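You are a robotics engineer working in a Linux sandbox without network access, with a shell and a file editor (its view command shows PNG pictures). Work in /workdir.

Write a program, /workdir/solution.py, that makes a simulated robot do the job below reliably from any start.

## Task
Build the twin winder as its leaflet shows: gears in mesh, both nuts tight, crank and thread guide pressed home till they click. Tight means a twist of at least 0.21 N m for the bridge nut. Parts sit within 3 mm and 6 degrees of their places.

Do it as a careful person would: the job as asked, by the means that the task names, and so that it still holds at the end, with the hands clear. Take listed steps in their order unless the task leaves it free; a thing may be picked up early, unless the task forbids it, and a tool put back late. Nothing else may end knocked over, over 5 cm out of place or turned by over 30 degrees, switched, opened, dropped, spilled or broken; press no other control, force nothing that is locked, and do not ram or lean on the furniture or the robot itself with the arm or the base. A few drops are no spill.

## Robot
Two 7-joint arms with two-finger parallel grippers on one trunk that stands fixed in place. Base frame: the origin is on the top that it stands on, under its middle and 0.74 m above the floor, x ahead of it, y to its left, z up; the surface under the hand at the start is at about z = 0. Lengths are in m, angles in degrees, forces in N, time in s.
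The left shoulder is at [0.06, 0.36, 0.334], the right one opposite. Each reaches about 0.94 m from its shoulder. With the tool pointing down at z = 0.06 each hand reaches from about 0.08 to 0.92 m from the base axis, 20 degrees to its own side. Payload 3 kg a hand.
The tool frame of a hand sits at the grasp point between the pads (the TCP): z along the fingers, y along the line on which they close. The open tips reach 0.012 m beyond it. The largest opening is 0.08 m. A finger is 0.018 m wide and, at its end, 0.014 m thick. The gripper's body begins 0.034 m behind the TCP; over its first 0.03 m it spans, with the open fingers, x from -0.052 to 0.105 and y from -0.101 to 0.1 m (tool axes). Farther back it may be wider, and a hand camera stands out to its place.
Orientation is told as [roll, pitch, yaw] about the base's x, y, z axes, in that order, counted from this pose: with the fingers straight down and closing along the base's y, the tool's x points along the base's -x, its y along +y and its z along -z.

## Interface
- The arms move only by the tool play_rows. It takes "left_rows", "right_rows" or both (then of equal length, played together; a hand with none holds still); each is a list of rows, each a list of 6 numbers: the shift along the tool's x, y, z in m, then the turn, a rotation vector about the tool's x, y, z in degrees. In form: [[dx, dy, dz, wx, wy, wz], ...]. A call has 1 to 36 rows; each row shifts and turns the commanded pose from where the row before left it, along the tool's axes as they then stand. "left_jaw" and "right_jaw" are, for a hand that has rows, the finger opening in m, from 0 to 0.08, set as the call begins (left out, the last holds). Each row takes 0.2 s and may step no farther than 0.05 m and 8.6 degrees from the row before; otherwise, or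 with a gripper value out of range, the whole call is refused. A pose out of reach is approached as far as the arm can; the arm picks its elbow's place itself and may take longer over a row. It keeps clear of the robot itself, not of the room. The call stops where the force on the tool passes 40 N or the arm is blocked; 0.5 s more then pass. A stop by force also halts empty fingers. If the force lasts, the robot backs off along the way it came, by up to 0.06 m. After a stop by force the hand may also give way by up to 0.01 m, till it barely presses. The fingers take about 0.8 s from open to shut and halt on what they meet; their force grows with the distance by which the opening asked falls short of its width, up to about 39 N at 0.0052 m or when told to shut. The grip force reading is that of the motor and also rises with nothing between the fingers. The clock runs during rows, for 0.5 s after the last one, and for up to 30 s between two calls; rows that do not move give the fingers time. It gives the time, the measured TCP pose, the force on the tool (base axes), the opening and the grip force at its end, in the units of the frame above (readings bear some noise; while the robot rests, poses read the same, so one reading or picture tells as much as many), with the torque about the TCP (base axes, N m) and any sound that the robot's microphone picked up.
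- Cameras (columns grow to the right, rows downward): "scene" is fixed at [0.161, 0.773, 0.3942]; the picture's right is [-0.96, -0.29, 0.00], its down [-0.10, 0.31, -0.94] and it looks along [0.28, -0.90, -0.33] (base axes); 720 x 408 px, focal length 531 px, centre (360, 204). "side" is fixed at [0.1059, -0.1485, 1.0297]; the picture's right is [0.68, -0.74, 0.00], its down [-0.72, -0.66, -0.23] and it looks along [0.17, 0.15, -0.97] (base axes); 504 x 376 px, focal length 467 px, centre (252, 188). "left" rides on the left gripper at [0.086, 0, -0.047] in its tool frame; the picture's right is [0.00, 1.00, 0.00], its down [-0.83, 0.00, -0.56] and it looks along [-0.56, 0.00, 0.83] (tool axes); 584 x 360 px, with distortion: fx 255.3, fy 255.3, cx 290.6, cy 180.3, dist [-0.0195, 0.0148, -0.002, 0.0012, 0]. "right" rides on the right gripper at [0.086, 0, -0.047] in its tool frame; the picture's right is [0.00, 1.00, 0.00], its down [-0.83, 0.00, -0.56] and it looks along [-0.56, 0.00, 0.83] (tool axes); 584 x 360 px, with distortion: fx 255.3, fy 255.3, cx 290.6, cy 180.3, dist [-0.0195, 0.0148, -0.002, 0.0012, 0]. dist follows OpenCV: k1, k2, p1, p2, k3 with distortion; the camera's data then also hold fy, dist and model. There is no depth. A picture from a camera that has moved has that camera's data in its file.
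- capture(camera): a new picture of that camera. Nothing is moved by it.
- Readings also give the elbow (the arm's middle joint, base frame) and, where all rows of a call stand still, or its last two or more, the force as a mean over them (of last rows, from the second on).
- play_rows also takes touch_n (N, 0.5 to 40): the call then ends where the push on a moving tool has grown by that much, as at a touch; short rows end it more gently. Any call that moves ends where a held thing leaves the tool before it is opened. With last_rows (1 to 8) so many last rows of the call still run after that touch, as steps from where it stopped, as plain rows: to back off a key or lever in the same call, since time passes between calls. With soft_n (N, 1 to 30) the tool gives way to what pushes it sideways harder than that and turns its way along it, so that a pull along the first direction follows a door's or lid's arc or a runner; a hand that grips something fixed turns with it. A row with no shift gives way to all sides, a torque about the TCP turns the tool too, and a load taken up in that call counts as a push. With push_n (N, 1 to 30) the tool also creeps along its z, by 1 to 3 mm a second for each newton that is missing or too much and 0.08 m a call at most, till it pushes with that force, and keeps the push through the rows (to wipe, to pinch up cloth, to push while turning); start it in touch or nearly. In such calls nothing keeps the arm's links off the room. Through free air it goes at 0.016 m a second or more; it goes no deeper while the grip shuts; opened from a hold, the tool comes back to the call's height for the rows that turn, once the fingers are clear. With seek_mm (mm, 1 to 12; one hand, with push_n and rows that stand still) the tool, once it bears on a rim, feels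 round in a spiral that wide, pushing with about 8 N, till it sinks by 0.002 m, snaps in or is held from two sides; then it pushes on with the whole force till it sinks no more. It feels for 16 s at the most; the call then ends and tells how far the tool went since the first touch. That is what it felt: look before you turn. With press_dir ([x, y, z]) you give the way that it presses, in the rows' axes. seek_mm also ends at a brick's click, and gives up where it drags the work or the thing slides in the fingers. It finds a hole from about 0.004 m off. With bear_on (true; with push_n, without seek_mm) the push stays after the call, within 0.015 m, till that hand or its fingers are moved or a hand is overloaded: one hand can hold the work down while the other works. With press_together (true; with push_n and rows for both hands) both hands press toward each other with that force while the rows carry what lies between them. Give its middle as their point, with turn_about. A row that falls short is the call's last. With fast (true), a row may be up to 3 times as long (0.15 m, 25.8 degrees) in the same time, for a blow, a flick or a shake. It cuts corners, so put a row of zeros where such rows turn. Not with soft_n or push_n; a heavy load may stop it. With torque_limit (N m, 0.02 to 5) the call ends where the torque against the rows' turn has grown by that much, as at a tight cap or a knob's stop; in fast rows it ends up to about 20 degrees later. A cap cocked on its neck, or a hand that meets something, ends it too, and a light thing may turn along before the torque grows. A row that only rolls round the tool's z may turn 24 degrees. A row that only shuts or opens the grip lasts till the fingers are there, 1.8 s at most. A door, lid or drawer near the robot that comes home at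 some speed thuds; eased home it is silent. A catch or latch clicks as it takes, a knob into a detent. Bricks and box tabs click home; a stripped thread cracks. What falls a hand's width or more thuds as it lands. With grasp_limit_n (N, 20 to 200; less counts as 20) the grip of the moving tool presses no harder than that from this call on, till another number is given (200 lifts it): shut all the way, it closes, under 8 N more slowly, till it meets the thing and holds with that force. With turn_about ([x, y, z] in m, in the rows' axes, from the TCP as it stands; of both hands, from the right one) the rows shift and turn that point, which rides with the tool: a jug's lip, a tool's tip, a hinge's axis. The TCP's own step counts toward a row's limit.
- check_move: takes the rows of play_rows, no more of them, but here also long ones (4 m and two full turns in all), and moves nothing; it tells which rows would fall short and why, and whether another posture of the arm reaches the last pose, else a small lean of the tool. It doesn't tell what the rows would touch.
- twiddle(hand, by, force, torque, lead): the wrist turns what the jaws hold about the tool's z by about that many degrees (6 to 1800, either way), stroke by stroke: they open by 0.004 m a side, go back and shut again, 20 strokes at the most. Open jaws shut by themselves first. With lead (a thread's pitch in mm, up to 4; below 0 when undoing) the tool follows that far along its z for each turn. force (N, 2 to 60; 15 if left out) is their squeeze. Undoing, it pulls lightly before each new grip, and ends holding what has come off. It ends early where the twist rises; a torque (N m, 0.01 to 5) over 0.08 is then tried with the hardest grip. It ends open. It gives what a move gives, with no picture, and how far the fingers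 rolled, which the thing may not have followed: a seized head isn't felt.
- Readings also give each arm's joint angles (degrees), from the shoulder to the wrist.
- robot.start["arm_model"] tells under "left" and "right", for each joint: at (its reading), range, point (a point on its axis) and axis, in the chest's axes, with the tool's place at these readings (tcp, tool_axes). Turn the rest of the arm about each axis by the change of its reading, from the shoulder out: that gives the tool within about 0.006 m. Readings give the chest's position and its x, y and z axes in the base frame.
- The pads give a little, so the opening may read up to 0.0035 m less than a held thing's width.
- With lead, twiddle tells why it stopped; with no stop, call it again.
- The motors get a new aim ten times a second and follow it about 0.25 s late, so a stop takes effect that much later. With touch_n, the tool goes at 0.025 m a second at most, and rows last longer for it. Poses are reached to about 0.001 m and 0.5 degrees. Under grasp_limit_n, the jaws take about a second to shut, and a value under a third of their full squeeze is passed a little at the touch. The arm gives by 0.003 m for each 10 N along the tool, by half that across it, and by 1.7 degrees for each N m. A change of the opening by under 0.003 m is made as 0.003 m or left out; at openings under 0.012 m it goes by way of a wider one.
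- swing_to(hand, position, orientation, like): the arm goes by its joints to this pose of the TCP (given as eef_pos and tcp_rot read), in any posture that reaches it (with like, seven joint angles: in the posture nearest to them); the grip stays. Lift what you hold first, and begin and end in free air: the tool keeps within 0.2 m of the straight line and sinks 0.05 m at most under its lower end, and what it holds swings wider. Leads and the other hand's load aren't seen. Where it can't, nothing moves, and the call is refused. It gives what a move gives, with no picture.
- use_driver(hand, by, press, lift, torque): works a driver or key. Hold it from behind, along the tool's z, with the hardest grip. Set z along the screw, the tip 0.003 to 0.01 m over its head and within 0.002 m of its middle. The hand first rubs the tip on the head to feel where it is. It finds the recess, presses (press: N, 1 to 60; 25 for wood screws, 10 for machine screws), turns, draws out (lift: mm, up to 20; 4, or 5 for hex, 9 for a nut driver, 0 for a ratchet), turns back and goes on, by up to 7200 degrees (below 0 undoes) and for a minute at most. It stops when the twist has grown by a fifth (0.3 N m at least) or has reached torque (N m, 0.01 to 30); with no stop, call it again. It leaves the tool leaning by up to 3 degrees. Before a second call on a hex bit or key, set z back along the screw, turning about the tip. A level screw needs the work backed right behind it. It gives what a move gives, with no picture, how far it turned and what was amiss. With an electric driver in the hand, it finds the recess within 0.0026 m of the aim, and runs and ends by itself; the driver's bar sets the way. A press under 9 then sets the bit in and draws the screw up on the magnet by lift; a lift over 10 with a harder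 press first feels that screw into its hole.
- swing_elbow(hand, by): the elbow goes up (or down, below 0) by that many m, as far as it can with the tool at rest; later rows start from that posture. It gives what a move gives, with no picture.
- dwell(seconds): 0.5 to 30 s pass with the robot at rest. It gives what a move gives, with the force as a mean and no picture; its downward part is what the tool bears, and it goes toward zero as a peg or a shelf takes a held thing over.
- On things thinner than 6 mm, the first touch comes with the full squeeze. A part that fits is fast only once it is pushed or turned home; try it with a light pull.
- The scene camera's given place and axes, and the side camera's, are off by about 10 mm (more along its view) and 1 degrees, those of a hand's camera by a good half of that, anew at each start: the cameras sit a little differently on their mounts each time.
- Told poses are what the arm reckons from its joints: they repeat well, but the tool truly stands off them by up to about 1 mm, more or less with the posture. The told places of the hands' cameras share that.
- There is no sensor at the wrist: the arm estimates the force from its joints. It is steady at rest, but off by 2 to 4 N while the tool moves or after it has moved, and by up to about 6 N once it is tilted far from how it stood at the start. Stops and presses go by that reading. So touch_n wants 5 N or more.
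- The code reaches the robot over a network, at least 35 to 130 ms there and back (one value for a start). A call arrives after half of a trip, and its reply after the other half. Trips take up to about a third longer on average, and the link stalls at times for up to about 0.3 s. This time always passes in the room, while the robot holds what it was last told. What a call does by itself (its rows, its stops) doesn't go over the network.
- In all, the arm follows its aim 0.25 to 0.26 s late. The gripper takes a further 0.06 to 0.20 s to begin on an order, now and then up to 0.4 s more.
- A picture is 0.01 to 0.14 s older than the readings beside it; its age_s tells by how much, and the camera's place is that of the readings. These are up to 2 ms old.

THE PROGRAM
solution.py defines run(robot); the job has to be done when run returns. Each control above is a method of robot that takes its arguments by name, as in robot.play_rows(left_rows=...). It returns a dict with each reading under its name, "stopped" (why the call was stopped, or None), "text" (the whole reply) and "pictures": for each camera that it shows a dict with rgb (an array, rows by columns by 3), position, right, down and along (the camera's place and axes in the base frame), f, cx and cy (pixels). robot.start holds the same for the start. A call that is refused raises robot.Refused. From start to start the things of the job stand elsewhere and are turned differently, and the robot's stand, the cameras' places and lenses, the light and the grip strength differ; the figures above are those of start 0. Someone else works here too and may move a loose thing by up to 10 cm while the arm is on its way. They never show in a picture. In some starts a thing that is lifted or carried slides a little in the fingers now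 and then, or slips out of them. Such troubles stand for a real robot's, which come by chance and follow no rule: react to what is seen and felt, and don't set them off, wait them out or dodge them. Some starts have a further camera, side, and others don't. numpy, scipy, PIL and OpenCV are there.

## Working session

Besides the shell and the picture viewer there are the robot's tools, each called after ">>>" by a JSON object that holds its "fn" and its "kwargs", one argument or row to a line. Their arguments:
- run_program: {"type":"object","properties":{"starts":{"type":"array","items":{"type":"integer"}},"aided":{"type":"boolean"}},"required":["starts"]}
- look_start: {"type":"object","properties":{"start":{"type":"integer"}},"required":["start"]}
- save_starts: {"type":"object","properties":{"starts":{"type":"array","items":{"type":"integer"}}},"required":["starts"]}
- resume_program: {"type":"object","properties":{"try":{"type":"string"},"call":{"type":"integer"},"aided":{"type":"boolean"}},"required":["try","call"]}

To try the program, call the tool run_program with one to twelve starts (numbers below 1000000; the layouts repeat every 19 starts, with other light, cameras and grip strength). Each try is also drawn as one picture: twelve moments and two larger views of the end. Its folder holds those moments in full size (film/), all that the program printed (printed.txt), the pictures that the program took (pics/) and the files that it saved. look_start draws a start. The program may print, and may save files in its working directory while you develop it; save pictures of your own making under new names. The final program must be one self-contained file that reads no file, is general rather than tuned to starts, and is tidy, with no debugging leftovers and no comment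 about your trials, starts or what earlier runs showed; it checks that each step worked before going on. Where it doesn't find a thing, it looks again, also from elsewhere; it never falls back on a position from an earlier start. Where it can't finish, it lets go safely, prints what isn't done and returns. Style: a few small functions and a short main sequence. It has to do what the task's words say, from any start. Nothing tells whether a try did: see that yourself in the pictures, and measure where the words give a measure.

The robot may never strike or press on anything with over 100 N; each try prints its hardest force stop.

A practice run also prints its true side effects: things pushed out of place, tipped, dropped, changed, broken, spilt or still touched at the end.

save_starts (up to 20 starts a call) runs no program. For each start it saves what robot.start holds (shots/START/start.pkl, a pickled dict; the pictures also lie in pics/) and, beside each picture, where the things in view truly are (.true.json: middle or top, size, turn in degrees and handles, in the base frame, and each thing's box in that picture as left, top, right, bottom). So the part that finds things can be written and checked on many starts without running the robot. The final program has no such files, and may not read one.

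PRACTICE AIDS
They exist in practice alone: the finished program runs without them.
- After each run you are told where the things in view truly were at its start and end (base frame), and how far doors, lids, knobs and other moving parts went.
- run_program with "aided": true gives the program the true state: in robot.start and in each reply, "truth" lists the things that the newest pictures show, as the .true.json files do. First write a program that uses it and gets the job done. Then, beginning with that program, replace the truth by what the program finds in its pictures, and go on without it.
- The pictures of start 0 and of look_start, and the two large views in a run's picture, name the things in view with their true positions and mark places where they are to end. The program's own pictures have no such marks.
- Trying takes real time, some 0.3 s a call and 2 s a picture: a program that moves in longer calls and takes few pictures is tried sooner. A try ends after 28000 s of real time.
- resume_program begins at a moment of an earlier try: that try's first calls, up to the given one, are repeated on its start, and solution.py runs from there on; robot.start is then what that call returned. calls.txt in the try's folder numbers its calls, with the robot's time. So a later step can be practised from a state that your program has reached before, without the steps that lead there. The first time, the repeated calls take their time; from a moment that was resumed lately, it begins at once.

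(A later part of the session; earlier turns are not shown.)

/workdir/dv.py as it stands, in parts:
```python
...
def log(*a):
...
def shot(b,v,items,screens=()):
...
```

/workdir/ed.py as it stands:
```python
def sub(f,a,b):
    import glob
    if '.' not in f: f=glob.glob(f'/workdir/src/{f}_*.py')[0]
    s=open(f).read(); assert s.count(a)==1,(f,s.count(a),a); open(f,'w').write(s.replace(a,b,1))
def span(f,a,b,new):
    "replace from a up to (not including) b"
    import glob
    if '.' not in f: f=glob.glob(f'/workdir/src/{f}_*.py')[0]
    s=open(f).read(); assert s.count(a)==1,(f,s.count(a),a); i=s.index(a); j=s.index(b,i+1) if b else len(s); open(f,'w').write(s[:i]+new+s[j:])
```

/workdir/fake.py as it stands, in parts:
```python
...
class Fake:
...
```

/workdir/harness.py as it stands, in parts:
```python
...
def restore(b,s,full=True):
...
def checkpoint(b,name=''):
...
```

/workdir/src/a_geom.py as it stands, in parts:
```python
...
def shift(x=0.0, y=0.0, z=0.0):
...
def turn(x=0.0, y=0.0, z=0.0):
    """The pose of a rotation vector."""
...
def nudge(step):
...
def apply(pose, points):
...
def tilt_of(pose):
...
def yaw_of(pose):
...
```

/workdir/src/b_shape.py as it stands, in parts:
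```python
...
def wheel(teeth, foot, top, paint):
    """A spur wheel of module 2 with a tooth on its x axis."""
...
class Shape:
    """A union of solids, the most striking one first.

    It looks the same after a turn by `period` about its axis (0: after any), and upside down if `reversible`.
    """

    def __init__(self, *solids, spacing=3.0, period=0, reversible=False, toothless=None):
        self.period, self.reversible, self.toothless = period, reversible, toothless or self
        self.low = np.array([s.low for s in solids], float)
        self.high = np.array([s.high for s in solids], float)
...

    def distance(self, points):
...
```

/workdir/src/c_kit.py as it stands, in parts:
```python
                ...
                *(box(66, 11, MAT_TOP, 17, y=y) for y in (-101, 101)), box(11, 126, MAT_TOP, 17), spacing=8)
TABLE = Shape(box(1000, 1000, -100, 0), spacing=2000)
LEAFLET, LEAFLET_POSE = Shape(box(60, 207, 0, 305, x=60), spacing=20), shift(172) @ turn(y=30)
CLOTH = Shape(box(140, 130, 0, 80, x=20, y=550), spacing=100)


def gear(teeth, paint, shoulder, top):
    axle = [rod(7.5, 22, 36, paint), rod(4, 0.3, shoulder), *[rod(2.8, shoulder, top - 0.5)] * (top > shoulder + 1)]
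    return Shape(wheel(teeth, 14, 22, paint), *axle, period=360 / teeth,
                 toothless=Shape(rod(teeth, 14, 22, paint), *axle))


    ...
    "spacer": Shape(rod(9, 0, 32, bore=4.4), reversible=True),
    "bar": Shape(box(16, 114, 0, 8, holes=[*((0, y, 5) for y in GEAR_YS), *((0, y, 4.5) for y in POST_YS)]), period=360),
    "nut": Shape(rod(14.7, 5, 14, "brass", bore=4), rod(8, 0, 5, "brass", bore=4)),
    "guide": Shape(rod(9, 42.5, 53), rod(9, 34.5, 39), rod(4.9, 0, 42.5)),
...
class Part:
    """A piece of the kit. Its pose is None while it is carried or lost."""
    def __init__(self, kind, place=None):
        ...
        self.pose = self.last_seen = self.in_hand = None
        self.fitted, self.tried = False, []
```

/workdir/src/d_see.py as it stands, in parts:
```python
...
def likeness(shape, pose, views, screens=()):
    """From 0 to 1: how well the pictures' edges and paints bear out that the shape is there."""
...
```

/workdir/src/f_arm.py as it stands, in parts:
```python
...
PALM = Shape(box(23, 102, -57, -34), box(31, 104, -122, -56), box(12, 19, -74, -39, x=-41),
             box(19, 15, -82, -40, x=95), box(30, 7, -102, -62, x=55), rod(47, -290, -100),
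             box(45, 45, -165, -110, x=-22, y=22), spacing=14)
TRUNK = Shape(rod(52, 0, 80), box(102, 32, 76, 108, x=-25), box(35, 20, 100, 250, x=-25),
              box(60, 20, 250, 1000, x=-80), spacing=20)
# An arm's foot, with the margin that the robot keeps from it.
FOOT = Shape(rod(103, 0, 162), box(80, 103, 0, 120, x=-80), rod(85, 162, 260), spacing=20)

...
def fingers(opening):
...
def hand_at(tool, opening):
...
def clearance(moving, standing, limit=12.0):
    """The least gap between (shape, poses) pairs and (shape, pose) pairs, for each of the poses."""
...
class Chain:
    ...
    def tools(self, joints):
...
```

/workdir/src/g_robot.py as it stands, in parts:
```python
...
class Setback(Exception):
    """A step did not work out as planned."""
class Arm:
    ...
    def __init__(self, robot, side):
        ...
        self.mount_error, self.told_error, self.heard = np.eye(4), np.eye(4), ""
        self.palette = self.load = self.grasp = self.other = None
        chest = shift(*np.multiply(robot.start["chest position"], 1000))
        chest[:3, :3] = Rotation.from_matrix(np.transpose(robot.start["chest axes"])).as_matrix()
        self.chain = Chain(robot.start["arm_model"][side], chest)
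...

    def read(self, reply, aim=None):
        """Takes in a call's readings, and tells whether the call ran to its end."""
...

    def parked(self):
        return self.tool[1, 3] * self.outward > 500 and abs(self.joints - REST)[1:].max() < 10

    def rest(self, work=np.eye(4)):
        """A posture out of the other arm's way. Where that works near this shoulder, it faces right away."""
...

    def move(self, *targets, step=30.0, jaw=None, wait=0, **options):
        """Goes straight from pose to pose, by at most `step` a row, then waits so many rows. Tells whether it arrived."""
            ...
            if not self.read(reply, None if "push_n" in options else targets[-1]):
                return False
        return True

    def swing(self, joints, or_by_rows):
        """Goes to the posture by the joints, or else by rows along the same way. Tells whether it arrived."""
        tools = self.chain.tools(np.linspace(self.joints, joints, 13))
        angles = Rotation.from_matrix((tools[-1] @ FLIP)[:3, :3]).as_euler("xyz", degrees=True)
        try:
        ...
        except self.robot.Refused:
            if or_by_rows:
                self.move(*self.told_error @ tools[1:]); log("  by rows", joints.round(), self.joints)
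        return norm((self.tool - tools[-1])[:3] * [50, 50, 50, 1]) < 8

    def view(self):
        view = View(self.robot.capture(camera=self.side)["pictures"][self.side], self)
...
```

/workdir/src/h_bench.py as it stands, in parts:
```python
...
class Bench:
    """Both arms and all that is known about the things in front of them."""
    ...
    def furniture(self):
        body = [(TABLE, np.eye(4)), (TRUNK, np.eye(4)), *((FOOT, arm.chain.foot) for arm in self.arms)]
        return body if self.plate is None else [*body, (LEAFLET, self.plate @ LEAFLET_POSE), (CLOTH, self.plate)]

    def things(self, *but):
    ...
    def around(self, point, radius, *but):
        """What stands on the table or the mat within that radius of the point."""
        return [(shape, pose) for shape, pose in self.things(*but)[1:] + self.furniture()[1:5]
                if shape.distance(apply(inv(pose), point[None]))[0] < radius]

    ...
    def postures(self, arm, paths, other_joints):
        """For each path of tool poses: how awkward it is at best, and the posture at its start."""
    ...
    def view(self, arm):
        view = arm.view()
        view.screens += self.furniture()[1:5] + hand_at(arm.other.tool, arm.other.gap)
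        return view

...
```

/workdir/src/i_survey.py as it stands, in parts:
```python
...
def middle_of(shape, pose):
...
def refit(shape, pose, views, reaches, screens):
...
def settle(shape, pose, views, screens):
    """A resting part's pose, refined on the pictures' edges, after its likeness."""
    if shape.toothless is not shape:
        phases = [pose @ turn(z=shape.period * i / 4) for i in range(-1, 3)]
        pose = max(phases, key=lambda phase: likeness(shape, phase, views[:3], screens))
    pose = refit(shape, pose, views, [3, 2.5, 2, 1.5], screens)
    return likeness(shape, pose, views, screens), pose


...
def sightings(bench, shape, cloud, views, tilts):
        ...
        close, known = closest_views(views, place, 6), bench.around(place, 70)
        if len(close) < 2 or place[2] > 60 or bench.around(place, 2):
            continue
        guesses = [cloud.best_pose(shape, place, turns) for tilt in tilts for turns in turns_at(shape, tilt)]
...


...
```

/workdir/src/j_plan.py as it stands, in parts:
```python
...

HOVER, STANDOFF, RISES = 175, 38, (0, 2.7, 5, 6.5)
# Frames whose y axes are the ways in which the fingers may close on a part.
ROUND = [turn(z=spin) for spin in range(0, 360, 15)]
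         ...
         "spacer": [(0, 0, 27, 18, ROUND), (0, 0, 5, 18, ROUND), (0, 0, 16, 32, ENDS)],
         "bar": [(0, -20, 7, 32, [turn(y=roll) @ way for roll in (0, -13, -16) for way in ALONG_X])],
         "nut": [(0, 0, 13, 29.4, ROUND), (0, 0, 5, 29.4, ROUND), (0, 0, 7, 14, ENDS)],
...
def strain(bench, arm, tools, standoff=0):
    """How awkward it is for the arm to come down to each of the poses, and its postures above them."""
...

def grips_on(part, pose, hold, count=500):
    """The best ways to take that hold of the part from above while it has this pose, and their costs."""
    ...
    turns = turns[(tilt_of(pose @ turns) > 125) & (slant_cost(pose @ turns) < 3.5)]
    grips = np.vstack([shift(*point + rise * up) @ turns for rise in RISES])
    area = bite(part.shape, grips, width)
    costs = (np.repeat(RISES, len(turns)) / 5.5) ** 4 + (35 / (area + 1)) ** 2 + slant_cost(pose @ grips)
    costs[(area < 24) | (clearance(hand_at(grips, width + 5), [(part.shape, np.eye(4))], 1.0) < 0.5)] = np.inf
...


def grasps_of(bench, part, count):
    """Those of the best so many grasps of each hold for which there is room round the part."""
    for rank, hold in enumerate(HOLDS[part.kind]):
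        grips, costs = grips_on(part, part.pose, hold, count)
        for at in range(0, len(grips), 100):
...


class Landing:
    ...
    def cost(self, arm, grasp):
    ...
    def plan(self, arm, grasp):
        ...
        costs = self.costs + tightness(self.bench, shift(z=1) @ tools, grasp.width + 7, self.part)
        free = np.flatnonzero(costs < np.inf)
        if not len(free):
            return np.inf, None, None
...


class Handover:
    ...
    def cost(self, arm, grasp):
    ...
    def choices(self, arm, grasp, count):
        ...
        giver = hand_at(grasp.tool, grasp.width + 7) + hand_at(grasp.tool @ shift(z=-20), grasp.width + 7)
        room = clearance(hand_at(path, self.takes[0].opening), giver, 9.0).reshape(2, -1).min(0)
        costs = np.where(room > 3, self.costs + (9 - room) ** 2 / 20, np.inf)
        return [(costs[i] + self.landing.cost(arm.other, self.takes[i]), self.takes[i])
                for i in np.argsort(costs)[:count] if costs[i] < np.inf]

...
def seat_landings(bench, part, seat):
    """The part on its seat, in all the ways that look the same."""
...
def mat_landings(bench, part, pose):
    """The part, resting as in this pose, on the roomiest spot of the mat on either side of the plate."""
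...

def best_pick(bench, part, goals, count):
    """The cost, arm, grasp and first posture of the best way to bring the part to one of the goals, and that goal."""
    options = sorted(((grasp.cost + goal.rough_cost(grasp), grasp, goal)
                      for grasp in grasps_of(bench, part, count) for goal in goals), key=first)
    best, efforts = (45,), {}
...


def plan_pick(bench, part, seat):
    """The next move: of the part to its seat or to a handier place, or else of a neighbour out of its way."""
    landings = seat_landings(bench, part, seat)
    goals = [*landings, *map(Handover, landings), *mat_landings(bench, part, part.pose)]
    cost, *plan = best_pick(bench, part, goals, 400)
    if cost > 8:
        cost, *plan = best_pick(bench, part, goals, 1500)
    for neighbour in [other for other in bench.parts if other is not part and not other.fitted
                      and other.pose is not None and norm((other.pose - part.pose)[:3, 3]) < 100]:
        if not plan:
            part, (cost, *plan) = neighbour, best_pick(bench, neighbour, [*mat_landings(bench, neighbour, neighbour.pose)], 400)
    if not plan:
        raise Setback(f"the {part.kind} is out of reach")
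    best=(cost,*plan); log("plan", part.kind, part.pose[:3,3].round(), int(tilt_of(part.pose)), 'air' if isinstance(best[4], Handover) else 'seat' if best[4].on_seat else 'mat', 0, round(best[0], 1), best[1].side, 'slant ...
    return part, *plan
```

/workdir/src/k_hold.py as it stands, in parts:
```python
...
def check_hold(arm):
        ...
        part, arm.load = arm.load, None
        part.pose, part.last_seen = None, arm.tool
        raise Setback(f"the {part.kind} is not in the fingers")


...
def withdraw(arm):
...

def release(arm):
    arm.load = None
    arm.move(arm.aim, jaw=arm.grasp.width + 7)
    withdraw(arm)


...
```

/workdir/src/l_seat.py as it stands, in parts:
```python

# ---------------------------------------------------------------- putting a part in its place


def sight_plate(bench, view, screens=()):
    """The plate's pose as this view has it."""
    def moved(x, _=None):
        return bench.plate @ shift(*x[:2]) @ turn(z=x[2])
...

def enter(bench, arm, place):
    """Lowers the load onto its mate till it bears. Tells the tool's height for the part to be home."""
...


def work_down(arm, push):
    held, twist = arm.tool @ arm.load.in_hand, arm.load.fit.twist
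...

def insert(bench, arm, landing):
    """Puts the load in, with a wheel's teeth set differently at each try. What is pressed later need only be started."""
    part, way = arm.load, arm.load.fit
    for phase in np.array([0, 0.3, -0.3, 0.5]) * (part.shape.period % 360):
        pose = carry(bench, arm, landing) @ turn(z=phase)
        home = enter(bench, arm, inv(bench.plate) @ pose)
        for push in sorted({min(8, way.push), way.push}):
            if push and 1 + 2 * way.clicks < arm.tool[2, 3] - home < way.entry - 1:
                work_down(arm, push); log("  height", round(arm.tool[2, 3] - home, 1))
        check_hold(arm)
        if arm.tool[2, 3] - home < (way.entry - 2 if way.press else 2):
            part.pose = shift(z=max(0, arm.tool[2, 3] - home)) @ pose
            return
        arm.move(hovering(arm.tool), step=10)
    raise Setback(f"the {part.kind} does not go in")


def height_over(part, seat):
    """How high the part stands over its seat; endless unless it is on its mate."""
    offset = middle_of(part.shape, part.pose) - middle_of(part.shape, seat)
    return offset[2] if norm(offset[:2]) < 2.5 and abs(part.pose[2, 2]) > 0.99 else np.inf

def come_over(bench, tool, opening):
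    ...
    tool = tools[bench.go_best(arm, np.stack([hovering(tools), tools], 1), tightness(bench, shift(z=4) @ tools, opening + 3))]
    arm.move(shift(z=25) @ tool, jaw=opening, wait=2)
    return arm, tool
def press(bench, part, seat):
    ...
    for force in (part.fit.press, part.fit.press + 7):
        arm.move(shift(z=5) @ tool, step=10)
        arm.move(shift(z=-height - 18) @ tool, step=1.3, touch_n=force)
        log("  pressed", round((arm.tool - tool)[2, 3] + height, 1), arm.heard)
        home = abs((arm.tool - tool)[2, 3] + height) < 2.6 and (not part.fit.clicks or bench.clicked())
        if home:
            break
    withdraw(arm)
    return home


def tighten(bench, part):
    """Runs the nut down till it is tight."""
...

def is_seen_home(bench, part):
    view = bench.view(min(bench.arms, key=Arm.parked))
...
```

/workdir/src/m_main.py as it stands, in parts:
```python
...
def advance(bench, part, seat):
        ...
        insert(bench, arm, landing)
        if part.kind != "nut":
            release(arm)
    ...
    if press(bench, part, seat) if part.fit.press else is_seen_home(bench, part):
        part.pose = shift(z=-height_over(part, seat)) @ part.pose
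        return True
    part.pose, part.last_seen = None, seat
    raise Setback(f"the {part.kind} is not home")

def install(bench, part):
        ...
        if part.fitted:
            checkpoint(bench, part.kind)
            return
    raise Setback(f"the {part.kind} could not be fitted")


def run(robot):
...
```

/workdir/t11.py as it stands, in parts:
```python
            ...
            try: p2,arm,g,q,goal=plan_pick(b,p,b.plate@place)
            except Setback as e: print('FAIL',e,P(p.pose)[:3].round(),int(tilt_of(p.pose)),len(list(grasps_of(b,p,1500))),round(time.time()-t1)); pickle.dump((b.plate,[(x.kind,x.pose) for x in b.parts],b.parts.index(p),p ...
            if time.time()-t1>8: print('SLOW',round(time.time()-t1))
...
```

```bash
cd /workdir && cp -r src src_old2 && python3 - <<'E'
import sys; sys.path.insert(0,'/workdir')
from ed import *
sub('c','TABLE = Shape(box(1000, 1000, -100, 0), spacing=2000)\n','''TABLE = Shape(box(1000, 1000, -100, 0), spacing=2000)
# The arms keep out of what lies past the table's ends and over its far right corner.
BEYOND, CORNER = Shape(box(1000, 200, 0, 1000), spacing=2000), Shape(box(200, 300, 0, 260, x=580, y=-630), spacing=60)
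''')
sub('f','''TRUNK = Shape(rod(52, 0, 80), box(102, 32, 76, 108, x=-25), box(35, 20, 100, 250, x=-25),
              box(60, 20, 250, 1000, x=-80), spacing=20)
# An arm's foot, with the margin that the robot keeps from it.
''','''# The trunk and an arm's foot, with the margins that the robot keeps from them.
TRUNK = Shape(rod(52, 0, 80), box(102, 32, 76, 108, x=-25), rod(36, 80, 800), box(70, 20, 100, 800, x=-70), spacing=20)
''')
sub('g','''        return self.tool[1, 3] * self.outward > 500 and''','''        return self.tool[1, 3] * self.outward > 480 and''')
sub('g','def move(self, *targets, step=30.0,','def move(self, *targets, step=11.0,')
sub('g','''    def parked(self):''','''    def lag(self):
        """What to add to an aim to make up for how far the tool falls short of it."""
        return self.aim @ inv(self.tool)

    def parked(self):''')
sub('g','''        self.palette = self.load = self.grasp = self.other = None
''','''        self.palette = self.load = self.grasp = self.other = None
        self.knocks = 0
''')
sub('g','''        return norm((self.tool - tools[-1])[:3] * [50, 50, 50, 1]) < 8
''','''            else:
                return False
        if any(word in str(self.reply["stopped"]) for word in ("force", "blocked")):
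            self.knocks += 1
            raise Setback(f"the {self.side} arm met something on its way")
        return norm((self.tool - tools[-1])[:3] * [50, 50, 50, 1]) < 8
''')
sub('g','''            if or_by_rows:
                self.move(*self.told_error @ tools[1:]); log("  by rows", joints.round(), self.joints)
            else:
                return False
''','''            if not or_by_rows:
                return False
            self.move(*self.told_error @ tools[1:]); log("  by rows", joints.round(), self.joints)
''')
sub('h','''        body = [(TABLE, np.eye(4)), (TRUNK, np.eye(4)), *((FOOT, arm.chain.foot) for arm in self.arms)]
        return body if self.plate is None else [*body, (LEAFLET, self.plate @ LEAFLET_POSE), (CLOTH, self.plate)]
''','''        room = [(TABLE, np.eye(4)), (BEYOND, shift(y=1100)), (BEYOND, shift(y=-1100)), *self.tall_things()]
        return room if self.plate is None else [*room, (CLOTH, self.plate), (CORNER, self.plate)]

    def tall_things(self):
        body = [(TRUNK, np.eye(4)), *((FOOT, arm.chain.foot) for arm in self.arms)]
        return body if self.plate is None else [*body, (LEAFLET, self.plate @ LEAFLET_POSE)]
''')
sub('h','self.things(*but)[1:] + self.furniture()[1:5]','self.things(*but)[1:] + self.tall_things()')
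sub('h','view.screens += self.furniture()[1:5] +','view.screens += self.tall_things() +')
sub('j','''        room = clearance(hand_at(path, self.takes[0].opening), giver, 9.0).reshape(2, -1).min(0)
''','''        room = clearance(hand_at(path, self.takes[0].opening), giver, 9.0).reshape(2, -1).min(0)
        room = np.minimum(room, clearance(hand_at(self.grips, self.takes[0].width)[1:], giver, 9.0))
''')
sub('i','''        if len(close) < 2 or place[2] > 60 or bench.around(place, 2):
''','''        astray = MAT.distance(apply(inv(bench.plate), place[None]))[0] > 160 or place[2] > 60
        if astray or len(close) < 2 or bench.around(place, 2):
''')
span('l','def enter(','def work_down','''def enter(bench, arm, place, aside):
    """Lowers the load onto its mate, aiming that far aside, till it bears. Tells the tool's pose when it is home."""
    part, entry = arm.load, arm.load.fit.entry
    arm.move(shift(z=entry + 12) @ bench.plate @ place @ inv(part.in_hand))
    check_hold(arm)
    view = bench.view(arm)
    sight_load(arm, view)
    plate = sight_plate(bench, view, [(part.shape, arm.tool @ part.in_hand)])
    shot(bench, view, [(part.shape, arm.tool @ part.in_hand), (PLATE, plate)])
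    home = shift(*turn(z=yaw_of(view.pose))[:2, :2] @ aside) @ plate @ place @ inv(part.in_hand)
    log("  want", (inv(arm.told_error) @ home)[:3, 3])
    arm.move(arm.lag() @ shift(z=entry + 5) @ home, step=2.5)
    arm.move(*(arm.lag() @ shift(z=height) @ home for height in (entry + 2.5, -4)), step=2.5, touch_n=6)
    log("  height", round((arm.tool - home)[2, 3], 1))
    check_hold(arm)
    return home


''')
span('l','def insert(','def height_over','''def insert(bench, arm, landing):
    """Puts the load in; what is pressed later need only be started."""
    part, way = arm.load, arm.load.fit
    seat = carry(bench, arm, landing)
    for *aside, phase in AIMS:
        pose = seat @ turn(z=phase * (part.shape.period % 360))
        home = enter(bench, arm, inv(bench.plate) @ pose, aside)
        for push in sorted({min(8, way.push), way.push}):
            if push and 1 + 2 * way.clicks < (arm.tool - home)[2, 3] < way.entry - 1.5:
                work_down(arm, push); log("  height", round((arm.tool - home)[2, 3], 1))
        check_hold(arm)
        *off, height = (arm.tool - home)[:3, 3]
        if norm(off) > 3.5:
            break
        if height < (way.entry - 2 if way.press else 2):
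            part.pose = shift(z=max(0, height)) @ pose
            return
    raise Setback(f"the {part.kind} does not go in")


''')
sub('l','''in its place

''','''in its place

# For each try: how far to aim aside, across and along the camera's view, and by what share of a tooth to turn a wheel.
AIMS = ((0, 0, 0), (0, 0.8, 0.3), (0, -0.8, -0.3), (0.7, 0, 0.5), (-0.7, 0, 0), (0, 1.7, 0.3), (0, -1.7, -0.3))

''')
sub('l','arm.move(shift(z=25) @ tool, jaw=opening, wait=2)','arm.move(shift(z=14) @ tool, jaw=opening)')
sub('l','''        arm.move(shift(z=5) @ tool, step=10)
        arm.move(shift(z=-height - 18) @ tool, step=1.3, touch_n=force)
''','''        arm.move(shift(z=-height - 18) @ tool, step=1.3, touch_n=force)
''')
sub('l','''        if home:
            break
    withdraw(arm)''','''        if home:
            break
        arm.move(shift(z=6) @ arm.tool)
    withdraw(arm)''')
span('l','def tighten(','def is_seen_home','''def tighten(bench, seat):
    """Runs the nut down till it is tight, setting the hand true again after every few strokes."""
    grip = seat @ shift(z=17) @ FLIP
    arm, tool = come_over(bench, shift(z=4) @ grip, 42)
    for _ in range(16):
        arm.move(shift(z=-4) @ tool, step=3, touch_n=9, jaw=42)
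        arm.read(arm.robot.twiddle(hand=arm.side, by=480, lead=1.25, torque=NUT_TORQUE))
        if arm.reply["stopped"]:
            break
    tight = "torque asked" in str(arm.reply["stopped"])
    withdraw(arm)
    return tight


''')
sub('l','''# For each try: how''','''NUT_TORQUE = 0.32
# For each try: how''')
span('m','''        if part.kind != "nut":''','''        part.pose = shift(z=-height''','''        release(arm)
    tight = part.kind != "nut" or tighten(bench, seat)
    if tight and (press(bench, part, seat) if part.fit.press else is_seen_home(bench, part)):
''')
sub('m','''            checkpoint(bench, part.kind)
            return
''','''            checkpoint(bench, part.kind)
            return
        if sum(arm.knocks for arm in bench.arms) > 2:
            break
''')
sub('j','''    if not plan:
        raise Setback(f"the {part.kind} is out of reach")''','''    if not plan:
        wanted.lose(wanted.pose)
        raise Setback(f"the {wanted.kind} is out of reach")''')
sub('j','''    landings = seat_landings(bench, part, seat)
    goals''','''    wanted, landings = part, seat_landings(bench, part, seat)
    goals''')
sub('c','''        self.fitted, self.tried = False, []
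''','''        self.fitted, self.tried = False, []

    def lose(self, near):
        self.pose, self.last_seen = None, near
''')
sub('k','''        part.pose, part.last_seen = None, arm.tool
''','''        part.lose(arm.tool)
''')
sub('m','    part.pose, part.last_seen = None, seat\n','    part.lose(seat)\n')
sub('t11.py',"except Setback as e: print(","except Setback as e: p.pose=p.last_seen; print(")
E
time ./pl 0 1 2 3 4 5 6 7 8 9 10 11 12 13 14 15 16 17 18 > v/pl.txt; grep -c . v/pl.txt; grep "start\|FAIL\|SLOW\|LOOP\| mat \|meet inf" v/pl.txt | cut -c1-150 | tr '\n' '|'
```

```text
148
start 0|FAIL the green bobbin is out of reach [186 -315 7] 33 0 3|start 1|start 2|start 3|start 4|FAIL the green bobbin is out of reach [184 -317 3] 30 0 3|start 5|start 6|start 7|start 8|SLOW 16|start 9|start 10|start 11|big gear [121 128 -0] 0 mat 0 16.1 right slant 15 15 at [1 0 65] 22 [3 30 74 132 -21 48 80]|FAIL the bush is out of reach [115 222 9] 95 0 2|crank [390 -356 19] 90 mat 0 15.7 right slant 13 13 at [-1 6 5] 25 [5 -14 -8 158 7 46 34]|SLOW 12|start 12|start 13|start 14|start 15|start 16|crank [449 -322 21] 94 mat 0 17.3 left slant 15 15 at [-3 5 5] 18 [31 61 53 70 -64 67 61]|SLOW 10|start 17|start 18|SLOW 12|
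real	4m44.384s
user	8m28.807s
sys	0m38.691s
```

```bash
cd /workdir && export OMP_NUM_THREADS=1 && python3 t20.py 0 4 11 | tr -s ' ' | cut -c1-260; grep "slant [0-9]* [3-6][0-9] \|slant [3-6][0-9] " v/pl.txt | cut -c1-110 | grep -v " air "
```

```text
0 green bobbin [-152.67 -295.09 6.87 49.17 -5.25 -161.73] axis [-0.56 0. 0.83] []
0 752 0.1 best room -3.1 0 [ 4 0 0 0 0 0 0 0 0 0 0 0 0 0 0 0 0 0 0 0 0 66 0 0 0 0 682]
1 784 0.1 best room -3.3 0 [ 7 0 0 0 0 0 0 0 0 0 0 0 0 0 0 0 0 0 0 0 0 83 0 0 0 0 694]
4 green bobbin [-157.86 -297.16 3.88 -0.25 -30.12 -0.23] axis [-0.5 0. 0.86] []
0 920 0.0 best room -3.9 0 [ 1 0 0 0 0 0 0 0 0 0 0 0 0 0 0 0 0 0 0 0 0 72 0 0 0 0 847]
1 920 0.1 best room -4.6 21 [ 0 0 0 0 0 0 0 0 0 0 0 0 0 0 0 0 0 0 0 0 0 101 0 0 0 0 819]
11 bush [-176.41 291.24 9.28 125.24 17.52 114.07] axis [ 1. 0.01 -0.1 ] []
0 360 0.2 best room -4.4 1 [ 0 3 0 0 0 0 0 0 5 0 0 0 0 0 0 0 0 0 0 0 0 45 0 0 0 307]
1 352 0.2 best room -13.3 25 [ 0 0 0 0 0 0 0 0 0 0 0 0 0 0 0 0 0 0 0 0 0 25 0 0 0 327]
2 120 0.1 best room -3.9 0 [ 6 8 0 0 0 0 0 0 0 0 0 0 0 0 0 0 0 0 0 0 0 20 0 0 0 86]
green bobbin [186 -281 7] 31 seat 0 9.9 left slant 22 45 at [-4 -1 17] 39 [61 22 16 119 22 22 -101]
spacer [165 -452 9] 0 seat 0 15.0 right slant 52 52 at [0 -2 32] 32 [-43 -16 -22 165 9 80 13]
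red reel [214 -421 9] 0 seat 0 7.1 left slant 30 29 at [1 1 43] 45 [41 68 55 61 -23 62 -74]
crank [388 -411 2] 50 seat 0 12.6 left slant 42 7 at [30 -5 28] 28 [39 49 24 88 -61 6 -156]
green reel [223 -437 17] 91 seat 0 8.5 right slant 53 37 at [-5 -0 40] 45 [-49 -7 -12 157 21 80 14]
```

```bash
cd /workdir && cat > t26.py <<'E'
from fake import *
for n in map(int,sys.argv[1:]):
    b=Bench(Fake(n)); b.plate,L,i,place=pickle.load(open(f'v/fail{n}.pkl','rb')); b.parts=[Part(k) for k,_ in L]
    for p,(_,q) in zip(b.parts,L): p.pose=q
    p=b.parts[i]; S=b.things(p)+b.furniture(); names={id(v):k for k,v in {**globals(),**SHAPES}.items() if isinstance(v,Shape)}
    for h in HOLDS[p.kind]:
      g,c=grips_on(p,p.pose,h,3000); T=p.pose@g
      if not len(g): continue
      cl=np.array([clearance(hand_at(T,h[3]+7),[s],6.) for s in S])
      pts=np.r_[PALM.points[:3].T,fingers(round(h[3]+7)).points[:3].T]
      ft=min((a.chain.foot for a in b.arms),key=lambda f:norm((f-p.pose)[:3,3]))
      d=FOOT.distance(apply(inv(ft)@T,pts))
      for k in np.argsort(-d.min(1))[:4]: print(n,h[:4],'slant',int(180-tilt_of(T[k])),T[k,:3,2],T[k,:3,3],d[k].min().round(1),pts[d[k].argmin()].round(),[(names[id(s[0])],cl[j,k].round(1)) for j,s in enumerate(S) if cl[j,k]<1])
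E
python3 t26.py 4 11 | tr -s ' ' | sed 's/np.float64//g'
```

```text
4 (0, 0, 11, 25) slant 49 [-0.6 -0.48 -0.64] [ 180.06 -315.54 21.34] 9.2 [ -9. -18. 12.] [('MAT', (-4.4)), ('TABLE', (-37.2))]
4 (0, 0, 11, 25) slant 49 [-0.6 -0.48 -0.64] [ 180.06 -315.54 14.84] 9.2 [ -9. -18. 12.] [('MAT', (-4.3)), ('TABLE', (-43.7))]
4 (0, 0, 11, 25) slant 49 [-0.6 -0.48 -0.64] [ 180.06 -315.54 19.84] 9.2 [ -9. -18. 12.] [('MAT', (-3.6)), ('TABLE', (-38.7))]
4 (0, 0, 11, 25) slant 49 [-0.6 -0.48 -0.64] [ 180.06 -315.54 17.54] 9.2 [ -9. -18. 12.] [('MAT', (-3.6)), ('TABLE', (-41.0))]
4 (0, 0, 2, 25) slant 53 [-0.76 -0.25 -0.59] [ 185.09 -316.25 6.9 ] 13.4 [-9. 18. 12.] [('MAT', (-4.3)), ('TABLE', (-48.5))]
4 (0, 0, 2, 25) slant 53 [-0.76 -0.25 -0.59] [ 185.09 -316.25 9.6 ] 13.4 [-9. 18. 12.] [('MAT', (-4.3)), ('TABLE', (-49.8))]
4 (0, 0, 2, 25) slant 53 [-0.76 -0.25 -0.59] [ 185.09 -316.25 11.9 ] 13.4 [-9. 18. 12.] [('MAT', (-3.6)), ('TABLE', (-48.2))]
4 (0, 0, 2, 25) slant 53 [-0.76 -0.25 -0.59] [ 185.09 -316.25 13.4 ] 13.4 [-9. 18. 12.] [('MAT', (-4.1)), ('TABLE', (-49.7))]
11 (0, 0, 18, 16) slant 52 [-0.77 0.18 -0.61] [134.85 221.6 11.88] 1.8 [-23. -95. -34.] [('MAT', (-4.4)), ('HOLDERS', (-6.8)), ('idler gear', (-7.0)), ('TABLE', (-49.3))]
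11 (0, 0, 18, 16) slant 52 [-0.77 0.18 -0.61] [134.85 221.6 14.18] 1.8 [-23. -95. -34.] [('MAT', (-4.5)), ('HOLDERS', (-6.9)), ('idler gear', (-7.0)), ('TABLE', (-48.4))]
11 (0, 0, 18, 16) slant 52 [-0.77 0.18 -0.61] [134.85 221.6 9.18] 1.8 [-23. -95. -34.] [('MAT', (-4.4)), ('HOLDERS', (-7.6)), ('idler gear', (-7.0)), ('TABLE', (-49.9))]
11 (0, 0, 18, 16) slant 52 [-0.77 0.18 -0.61] [134.85 221.6 11.88] 1.8 [ 23. 95. -34.] [('MAT', (-4.1)), ('HOLDERS', (-6.8)), ('idler gear', (-2.3)), ('TABLE', (-9.0))]
11 (0, 0, 0, 16) slant 36 [-0.34 0.48 -0.81] [115.65 220.52 11.48] -13.0 [ 15. 102. -34.] [('MAT', (-4.2)), ('HOLDERS', (0.3)), ('TABLE', (-16.6)), ('FOOT', (-13.0))]
11 (0, 0, 0, 16) slant 36 [-0.34 0.48 -0.81] [115.65 220.52 14.18] -13.0 [ 15. 102. -34.] [('MAT', (-4.2)), ('HOLDERS', (0.3)), ('TABLE', (-13.9)), ('FOOT', (-13.0))]
11 (0, 0, 0, 16) slant 36 [-0.34 0.48 -0.81] [115.65 220.52 14.18] -13.0 [ -15. -102. -34.] [('MAT', (-4.3)), ('idler gear', (-12.6)), ('TABLE', (-13.9)), ('FOOT', (-13.0))]
11 (0, 0, 0, 16) slant 36 [-0.34 0.48 -0.81] [115.65 220.52 11.48] -13.0 [ -15. -102. -34.] [('MAT', (-4.4)), ('HOLDERS', (0.8)), ('idler gear', (-11.3)), ('TABLE', (-16.6)), ('FOOT', (-13.0))]
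11 (0, 0, 9, 18) slant 52 [-0.07 0.79 -0.61] [123.78 219.67 15.03] 28.7 [-9. 25. 12.] [('MAT', (-3.6)), ('HOLDERS', (-5.7)), ('TABLE', (-49.6))]
11 (0, 0, 9, 18) slant 52 [-0.07 0.79 -0.61] [123.78 219.67 16.53] 28.7 [-9. 25. 12.] [('MAT', (-4.4)), ('HOLDERS', (-6.7)), ('TABLE', (-49.6))]
11 (0, 0, 9, 18) slant 52 [-0.07 0.79 -0.61] [123.78 219.67 10.03] 28.7 [-9. 25. 12.] [('MAT', (-3.9)), ('HOLDERS', (-6.3)), ('TABLE', (-49.1))]
11 (0, 0, 9, 18) slant 52 [-0.07 0.79 -0.61] [123.78 219.67 12.73] 28.7 [-9. 25. 12.] [('MAT', (-4.3)), ('HOLDERS', (-6.6)), ('TABLE', (-49.1))]
```

```bash
cd /workdir && sed -i 's/np.argsort(-d.min(1))\[:4\]/np.argsort(-np.minimum(d.min(1),np.minimum(apply(T,pts)[...,2].min(1),MAT.distance(apply(inv(b.plate)@T,pts)).min(1))))[:3]/' t26.py && python3 t26.py 4 11 | tr -s ' ' | sed 's/np.float64//g'
```

```text
4 (0, 0, 11, 25) slant 31 [-0.47 -0.22 -0.85] [ 179.69 -316.32 21.96] -1.9 [-53. 13. -39.] [('MAT', (-3.9)), ('TABLE', (-2.6)), ('FOOT', (-1.9))]
4 (0, 0, 11, 25) slant 31 [-0.47 -0.22 -0.85] [ 179.69 -316.32 20.46] -1.9 [-53. 13. -39.] [('MAT', (-4.1)), ('TABLE', (-4.1)), ('FOOT', (-1.9))]
4 (0, 0, 11, 25) slant 29 [-0.5 0. -0.87] [ 179.77 -316.99 22.01] -5.3 [-53. 13. -39.] [('MAT', (-3.6)), ('TABLE', (-0.0)), ('FOOT', (-5.3))]
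4 (0, 0, 2, 25) slant 24 [-0.36 -0.2 -0.91] [ 183.87 -316.39 14.36] -5.7 [-53. 13. -39.] [('MAT', (-3.3)), ('TABLE', (-3.7)), ('FOOT', (-5.7))]
4 (0, 0, 2, 25) slant 24 [-0.36 -0.2 -0.91] [ 183.87 -316.39 12.86] -5.7 [-53. 13. -39.] [('MAT', (-4.2)), ('TABLE', (-5.2)), ('FOOT', (-5.7))]
4 (0, 0, 2, 25) slant 29 [-0.29 -0.4 -0.87] [ 183.67 -315.82 14.24] -3.6 [-53. 0. -39.] [('MAT', (-3.3)), ('TABLE', (-7.1)), ('FOOT', (-3.6))]
11 (0, 0, 18, 16) slant 45 [-0.68 0.2 -0.7 ] [134.58 221.53 14.46] -2.6 [ 23. 95. -34.] [('MAT', (-3.9)), ('HOLDERS', (-3.9)), ('idler gear', (-1.4)), ('TABLE', (-6.0)), ('FOOT', (-2.6))]
11 (0, 0, 18, 16) slant 52 [-0.77 0.18 -0.61] [134.85 221.6 14.18] 1.8 [ 23. 95. -34.] [('MAT', (-4.5)), ('HOLDERS', (-7.3)), ('idler gear', (-3.4)), ('TABLE', (-6.7))]
11 (0, 0, 18, 16) slant 38 [-0.58 0.22 -0.79] [134.28 221.47 14.7 ] -7.1 [ 23. 95. -34.] [('MAT', (-4.1)), ('HOLDERS', (-3.2)), ('TABLE', (-5.9)), ('FOOT', (-7.1))]
11 (0, 0, 0, 16) slant 52 [-0.77 0.18 -0.61] [116.93 221.43 13.6 ] -13.3 [ 15. 102. -34.] [('MAT', (-3.9)), ('HOLDERS', (-7.9)), ('idler gear', (-7.6)), ('TABLE', (-7.3)), ('FOOT', (-13.3))]
11 (0, 0, 0, 16) slant 52 [-0.77 0.18 -0.61] [116.93 221.43 10.9 ] -13.3 [ 15. 102. -34.] [('MAT', (-4.5)), ('HOLDERS', (-6.0)), ('idler gear', (-9.3)), ('TABLE', (-10.0)), ('FOOT', (-13.3))]
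11 (0, 0, 0, 16) slant 52 [-0.77 0.18 -0.61] [116.93 221.43 15.9 ] -13.3 [ 15. 102. -34.] [('MAT', (-3.9)), ('HOLDERS', (-7.5)), ('idler gear', (-6.2)), ('TABLE', (-5.0)), ('FOOT', (-13.3))]
11 (0, 0, 9, 18) slant 45 [-0.07 0.7 -0.71] [123.8 219.93 15.32] 6.0 [108. -15. -40.] [('MAT', (-3.1)), ('HOLDERS', (-8.0)), ('TABLE', (-1.8))]
11 (0, 0, 9, 18) slant 52 [-0.07 0.79 -0.61] [123.78 219.67 16.53] 18.6 [108. -15. -40.] [('MAT', (-3.9)), ('HOLDERS', (-6.7)), ('TABLE', (-2.6))]
11 (0, 0, 9, 18) slant 22 [-0.09 0.38 -0.92] [123.85 220.91 13.66] 16.2 [-53. 13. -39.] [('MAT', (-3.9)), ('idler gear', (0.4)), ('TABLE', (-3.1))]
```

```bash
cd /workdir && python3 - <<'E'
import sys; sys.path.insert(0,'/workdir')
from ed import *
sub('f','rod(103, 0, 162), box(80, 103,','rod(102, 0, 162), box(80, 102,')
sub('j','HOVER, STANDOFF, RISES = 175, 38, (0, 2.7, 5, 6.5)\n','''HOVER, STANDOFF = 175, 38
# How far the pads' middle may lie above a hold and beside it: in a firm grip, and in one just fit to shift a part.
FIRM, SCANT = ((0, 0), (2.7, 0), (5, 0), (6.5, 0)), ((9, 0), (11.5, 0), *itertools.product((0, 3.5, 7), (-11, -7, 7, 11)))
''')
sub('j','def grips_on(part, pose, hold, count=500):','def grips_on(part, pose, hold, count=500, offsets=FIRM):')
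sub('j','@ turns for rise in RISES])','@ turns @ shift(aside) for rise, aside in offsets])')
sub('j','costs = (np.repeat(RISES, len(turns)) / 5.5) ** 4 + (35','''off = np.repeat(norm(offsets, axis=1), len(turns))
    costs = np.minimum((off / 5.5) ** 4, off / 2) + (35''')
sub('j','def grasps_of(bench, part, count):','def grasps_of(bench, part, count, offsets=FIRM):')
sub('j','grips_on(part, part.pose, hold, count)','grips_on(part, part.pose, hold, count, offsets)')
sub('j','def best_pick(bench, part, goals, count):','def best_pick(bench, part, goals, count, offsets=FIRM):')
sub('j','grasps_of(bench, part, count) for','grasps_of(bench, part, count, offsets) for')
span('j','def plan_pick(','    best=(cost','''def plan_pick(bench, part, seat):
    """The next move: of the part to its seat or to a handier place, or else of a neighbour out of its way."""
    wanted, landings = part, seat_landings(bench, part, seat)
    goals = [*landings, *map(Handover, landings), *mat_landings(bench, part, part.pose)]
    cost, *plan = best_pick(bench, part, goals, 400)
    if cost > 8:
        cost, *plan = best_pick(bench, part, goals, 1500)
    loose = [(norm((other.pose - part.pose)[:3, 3]), other) for other in bench.parts if not other.fitted and other.pose is not None]
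    for distance, other in sorted(loose, key=first):
        if not plan and distance < 100:
            goals = [*mat_landings(bench, other, other.pose)]
            part, (cost, *plan) = other, best_pick(bench, other, goals, 3000, FIRM if distance else SCANT)
    if not plan:
        wanted.lose(wanted.pose)
        raise Setback(f"the {wanted.kind} is out of reach")
''')
sub('j','[turn(y=roll) @ way for roll in (0, -13, -16) for way in ALONG_X])],','[turn(y=roll) @ way for roll in (0, -13, 13, -17, 17, -22, 22) for way in ALONG_X])],')
span('i','    if shape.toothless is not shape:','    pose = refit(shape, pose, views, [3, 2.5','''    if shape.near_misses:
        pose = max((pose @ turn(z=yaw) for yaw in (0, *shape.near_misses)),
                   key=lambda turned: likeness(shape, turned, views[:3], screens))
''')
sub('b','''    It looks the same after a turn by `period` about its axis (0: after any), and upside down if `reversible`.
''','''    It looks the same after a turn by `period` about its axis (0: after any), and upside down if `reversible`.
    After a turn by one of `near_misses` it looks nearly the same.
''')
sub('b','''reversible=False, toothless=None):
        self.period, self.reversible, self.toothless = period, reversible, toothless or self
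''','''reversible=False, near_misses=(), toothless=None):
        self.period, self.reversible, self.near_misses = period, reversible, near_misses
        self.toothless = toothless or self
''')
sub('c','*axle, period=360 / teeth,\n','*axle, period=360 / teeth, near_misses=(-90 / teeth, 90 / teeth, 180 / teeth),\n')
sub('c','for y in POST_YS)]), period=360),','for y in POST_YS)]),\n                 period=360, near_misses=(180,)),')
E
cat > t27.py <<'E'
from harness import *
import fake
def load(n,run,ck):
    b=Bench(fake.Fake(n)); restore(b,pickle.load(open(f'runs/{run}_start{n}/ck_{ck}.pkl','rb'))); return b
if __name__=='__main__':
  b=load(0,'022',212); p=b.parts[10]
  for x,yaw,z in ((469.25,0,19),(469.25,180,19),(475,3,19),(482,0,19),(455,8,19),(450,0,9),(465,0,9)):
    p.pose=shift(x,-19.6,z)@turn(z=yaw)
    try: plan_pick(b,p,b.plate@p.place)
    except Setback as e: print(x,yaw,z,e)
  b=load(15,'022',94); p=b.parts[1]; p.pose=nudge([316.8,-30.19,26.8,84.12,68.61,-49.41]); print(middle_of(p.shape,p.pose),tilt_of(p.pose))
  try: plan_pick(b,p,b.plate@p.place)
  except Setback as e: print(e)
E
ls runs/022_start0/ck*; ./pl 0 4 11 | grep -v " air \|meet"; python3 t27.py | tr -s ' '
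```

```text
runs/022_start0/ck_101.pkl
runs/022_start0/ck_115.pkl
runs/022_start0/ck_130.pkl
runs/022_start0/ck_157.pkl
runs/022_start0/ck_173.pkl
runs/022_start0/ck_194.pkl
runs/022_start0/ck_212.pkl
runs/022_start0/ck_22.pkl
runs/022_start0/ck_42.pkl
runs/022_start0/ck_61.pkl
start 0
FAIL the green bobbin is out of reach [186 -315 7] 33 0 7
36
start 4
FAIL the green bobbin is out of reach [184 -317 3] 30 0 8
38
start 11
big gear [121 128 -0] 0 mat 0 16.1 right slant 15 15 at [1 0 65] 22 [3 30 74 132 -21 48 80]
FAIL the bush is out of reach [115 222 9] 95 0 2
crank [390 -356 19] 90 mat 0 15.7 right slant 13 13 at [-1 6 5] 25 [5 -14 -8 158 7 46 34]
SLOW 14
44
plan bar [469. -20. 19.] 0 seat 0 5.2 left slant 12 12 at [ -1. -20. 13.] 46 [ 54 13 -8 130 -15 28 -30]
469.25 180 19 the bar is out of reach
475 3 19 the bar is out of reach
482 0 19 the bar is out of reach
455 8 19 the bar is out of reach
450 0 9 the bar is out of reach
465 0 9 the bar is out of reach
[317.4 -38.92 24.7 ] 103.49513615621208
plan bush [317. -30. 27.] 103 mat 0 21.2 right slant 1 1 at [-11. 3. -3.] 30 [ 52 -5 0 151 -1 35 -40]
```

```bash
cd /workdir && cat > t28.py <<'E'
from t27 import *
names={id(v):k for k,v in {**globals(),**SHAPES}.items() if isinstance(v,Shape)}
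def why(b,p,offs,k=2):
    S=b.things(p)+b.furniture()
    G=list(grasps_of(b,p,3000,offs)); print(p.kind,P(p.pose).round(),'grasps',len(G))
    if G:
        T=p.pose@np.array([g.tool for g in G])
        for a in b.arms:
            c,q=strain(b,a,T,STANDOFF); j=c.argmin(); print(' ',a.side,np.isfinite(c).sum(),c[j],G[j].cost,q[j].astype(int),T[j,:3,2],T[j,:3,3])
            c,q=b.postures(a,T[:,None],a.other.rest(T[0])); print('   low only',np.isfinite(c).sum())
        return G
    for h in HOLDS[p.kind]:
      g,c=grips_on(p,p.pose,h,30000,offs); T=p.pose@g
      if not len(g): continue
      pts=np.r_[PALM.points[:3].T,fingers(round(h[3]+7)).points[:3].T]
      near=[s for s in S if s[0].distance(apply(inv(s[1]),p.pose[None,:3,3]))[0]<110]
      d=np.array([np.concatenate([s.distance(apply(inv(q)@T[i:i+200],pts)).min(1) for i in range(0,len(T),200)]) for s,q in near])
      for j in np.argsort(-d.min(0))[:k]: print(' ',h[:4],j,len(g),'slant',int(180-tilt_of(T[j])),T[j,:3,2],T[j,:3,3],[(names[id(s[0])],float(d[i,j].round(1))) for i,s in enumerate(near) if d[i,j]<2])
def failed(n):
    b=Bench(fake.Fake(n)); b.plate,L,i,place=pickle.load(open(f'v/fail{n}.pkl','rb')); b.parts=[Part(k) for k,_ in L]
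    for p,(_,q) in zip(b.parts,L): p.pose=q
    return b,b.parts[i]
if __name__=='__main__':
  for n in (0,4,11): why(*failed(n),SCANT)
  b=load(0,'022',212); p=b.parts[10]
  for x,yaw,z in ((469.25,180,19),(475,3,19),(455,8,19)):
    p.pose=shift(x,-19.6,z)@turn(z=yaw); G=why(b,p,FIRM,1)
    if G: print([[round(seat_landings(b,p,b.plate@p.place)[0].cost(a,g),1) for g in G[:5]] for a in b.arms])
E
python3 t28.py | tr -s ' '
```

```text
green bobbin [ 186. -315. 7. 49. -5. -162.] grasps 0
 (0, 0, 11, 25) 548 1760 slant 26 [-0.44 0. -0.9 ] [ 187.42 -315.08 22.62] [('MAT', -1.1), ('FOOT', -0.1)]
 (0, 0, 11, 25) 455 1760 slant 27 [-0.24 -0.39 -0.89] [ 186.69 -311.75 19.62] [('MAT', 1.8), ('TABLE', -2.1), ('FOOT', -1.1)]
 (0, 0, 2, 25) 1039 2122 slant 26 [-0.44 0. -0.9 ] [ 186.15 -315.06 22.73] [('MAT', -1.0), ('FOOT', -1.3)]
 (0, 0, 2, 25) 468 2122 slant 26 [-0.44 0. -0.9 ] [ 186.15 -315.06 20.23] [('MAT', -3.1), ('FOOT', -1.3)]
green bobbin [ 184. -317. 3. -0. -30. -0.] grasps 0
 (0, 0, 11, 25) 1483 2196 slant 24 [-0.36 -0.2 -0.91] [ 189.33 -314.69 18.34] [('MAT', -2.2), ('TABLE', 0.2), ('FOOT', 1.0)]
 (0, 0, 11, 25) 754 2196 slant 24 [-0.36 -0.2 -0.91] [ 185.7 -315.3 19.9] [('MAT', -0.7), ('TABLE', 1.8), ('FOOT', -2.6)]
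 (0, 0, 2, 25) 1324 2654 slant 29 [-0.5 0. -0.87] [ 184.29 -317.01 19.22] [('MAT', -1.9), ('TABLE', -2.8), ('FOOT', -0.0)]
 (0, 0, 2, 25) 711 2654 slant 22 [-0.38 0. -0.92] [ 190.41 -317.04 12.24] [('MAT', -3.3), ('TABLE', -2.3), ('FOOT', -1.4)]
bush [115. 222. 9. 125. 17. 114.] grasps 0
 (0, 0, 18, 16) 603 620 slant 52 [-0.77 0.18 -0.61] [127.84 219.52 20.9 ] [('MAT', -4.1), ('HOLDERS', -3.5), ('TABLE', 0.0), ('FOOT', -2.0)]
 (0, 0, 18, 16) 308 620 slant 45 [-0.68 0.2 -0.7 ] [129.45 220.38 17.58] [('MAT', -3.7), ('HOLDERS', -1.3), ('TABLE', -2.9), ('FOOT', -5.1)]
 (0, 0, 0, 16) 498 602 slant 32 [-0.22 0.49 -0.84] [122.1 221. 13.64] [('MAT', -4.3), ('TABLE', -11.7), ('FOOT', -11.7)]
 (0, 0, 0, 16) 496 602 slant 32 [-0.22 0.49 -0.84] [122.1 221. 13.64] [('MAT', -4.3), ('idler gear', -2.5), ('TABLE', -11.7), ('FOOT', -11.7)]
 (0, 0, 9, 18) 213 402 slant 15 [-0.09 0.25 -0.96] [123.86 221.28 22.59] [('MAT', -2.4), ('FOOT', 1.8)]
 (0, 0, 9, 18) 245 402 slant 22 [-0.09 0.38 -0.92] [123.85 220.91 22.46] [('MAT', -3.1)]
bar [469. -20. 19. 0. 0. 0.] grasps 0
 (0, -20, 7, 32) 170 212 slant 12 [ 0.22 0. -0.97] [468.58 0.4 33.92] []
bar [475. -20. 19. 0. 0. 3.] grasps 0
 (0, -20, 7, 32) 128 212 slant 18 [ 0.3 -0.12 -0.95] [475.16 -39.23 31.54] [('MAT', 0.4), ('PLATE', -0.2), ('LEAFLET', 1.5)]
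bar [455. -20. 19. 0. 0. 8.] grasps 0
 (0, -20, 7, 32) 63 212 slant 14 [ 0.2 0.16 -0.97] [457.18 -39.89 31.6 ] []
```

```bash
cd /workdir && python3 - <<'E'
import sys; sys.path.insert(0,'/workdir')
from ed import *
sub('f','''             box(19, 15, -82, -40, x=95), box(30, 7, -102, -62, x=55), rod(47, -290, -100),
             box(45, 45, -165, -110, x=-22, y=22), spacing=14)''','''             box(5, 15, -82, -42.5, x=95), box(12, 15, -80, -48, x=95), box(19.5, 15, -74, -57, x=95),
             box(30, 7, -102, -62, x=55), rod(47, -290, -100), box(45, 45, -165, -110, x=-22, y=22), spacing=14)''')
span('j','# How far the pads','# Frames whose','''# How far the pads may lie above a hold, beside it and askew: in a firm grip, and in one just fit to shift a part.
FIRM = ((0, 0, 0), (2.7, 0, 0), (5, 0, 0), (6.5, 0, 0))
SCANT = tuple(itertools.product((1, 5, 8.5, 11.5), (0, -5, 5, -10, 10), (0, -7, 7)))
''')
sub('j','@ turns @ shift(aside) for rise, aside in offsets])','@ turns @ shift(aside) @ turn(x=skew) for rise, aside, skew in offsets])')
span('j','         "bar": [','         "nut"','''         "bar": [(0, y, 7, 32, [turn(y=roll) @ way for roll in (0, -13, 13, -17, 17, -22, 22) for way in ALONG_X])
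                 for y in (-20, 20, 0)],
''')
sub('j','''        free = np.flatnonzero(costs < np.inf)
''','''        room = clearance([(self.part.shape, shift(z=4) @ self.poses)], [] if self.on_seat else self.bench.things(self.part))
        free = np.flatnonzero((costs < np.inf) & (room > 2))
''')
E
./pl 0 4 11 2 | grep -v " air \|meet"; python3 t27.py | tr -s ' '
```

```text
start 0
green bobbin [186 -315 7] 33 mat 0 24.6 left slant 28 28 at [-10 1 15] 39 [29 45 51 101 -8 42 -95]
SLOW 9
43
start 4
FAIL the green bobbin is out of reach [184 -317 3] 30 0 12
45
start 11
big gear [121 128 -0] 0 mat 0 16.1 right slant 15 15 at [1 0 65] 22 [3 30 74 132 -21 48 80]
SLOW 15
bush [115 222 9] 95 mat 0 26.2 right slant 22 22 at [16 1 8] 32 [10 40 71 129 -75 32 46]
crank [390 -356 19] 90 mat 0 15.7 right slant 13 13 at [-1 6 5] 25 [5 -14 -8 158 7 46 34]
SLOW 15
70
start 2
green bobbin [186 -281 7] 31 seat 0 9.8 left slant 22 45 at [-4 -1 17] 39 [61 22 16 119 22 22 -101]
33
plan bar [469. -20. 19.] 0 seat 0 5.2 left slant 12 12 at [ -1. -20. 13.] 46 [ 54 13 -8 130 -15 28 -30]
plan bar [469. -20. 19.] 0 seat 0 7.7 left slant 12 12 at [ 1. 20. 13.] 46 [ -23 39 73 125 -65 52 -179]
475 3 19 the bar is out of reach
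482 0 19 the bar is out of reach
455 8 19 the bar is out of reach
450 0 9 the bar is out of reach
465 0 9 the bar is out of reach
[317.4 -38.92 24.7 ] 103.49513615621208
plan bush [317. -30. 27.] 103 mat 0 20.4 right slant 1 1 at [-11. 3. -3.] 30 [ 52 -5 0 151 -1 35 -40]
```

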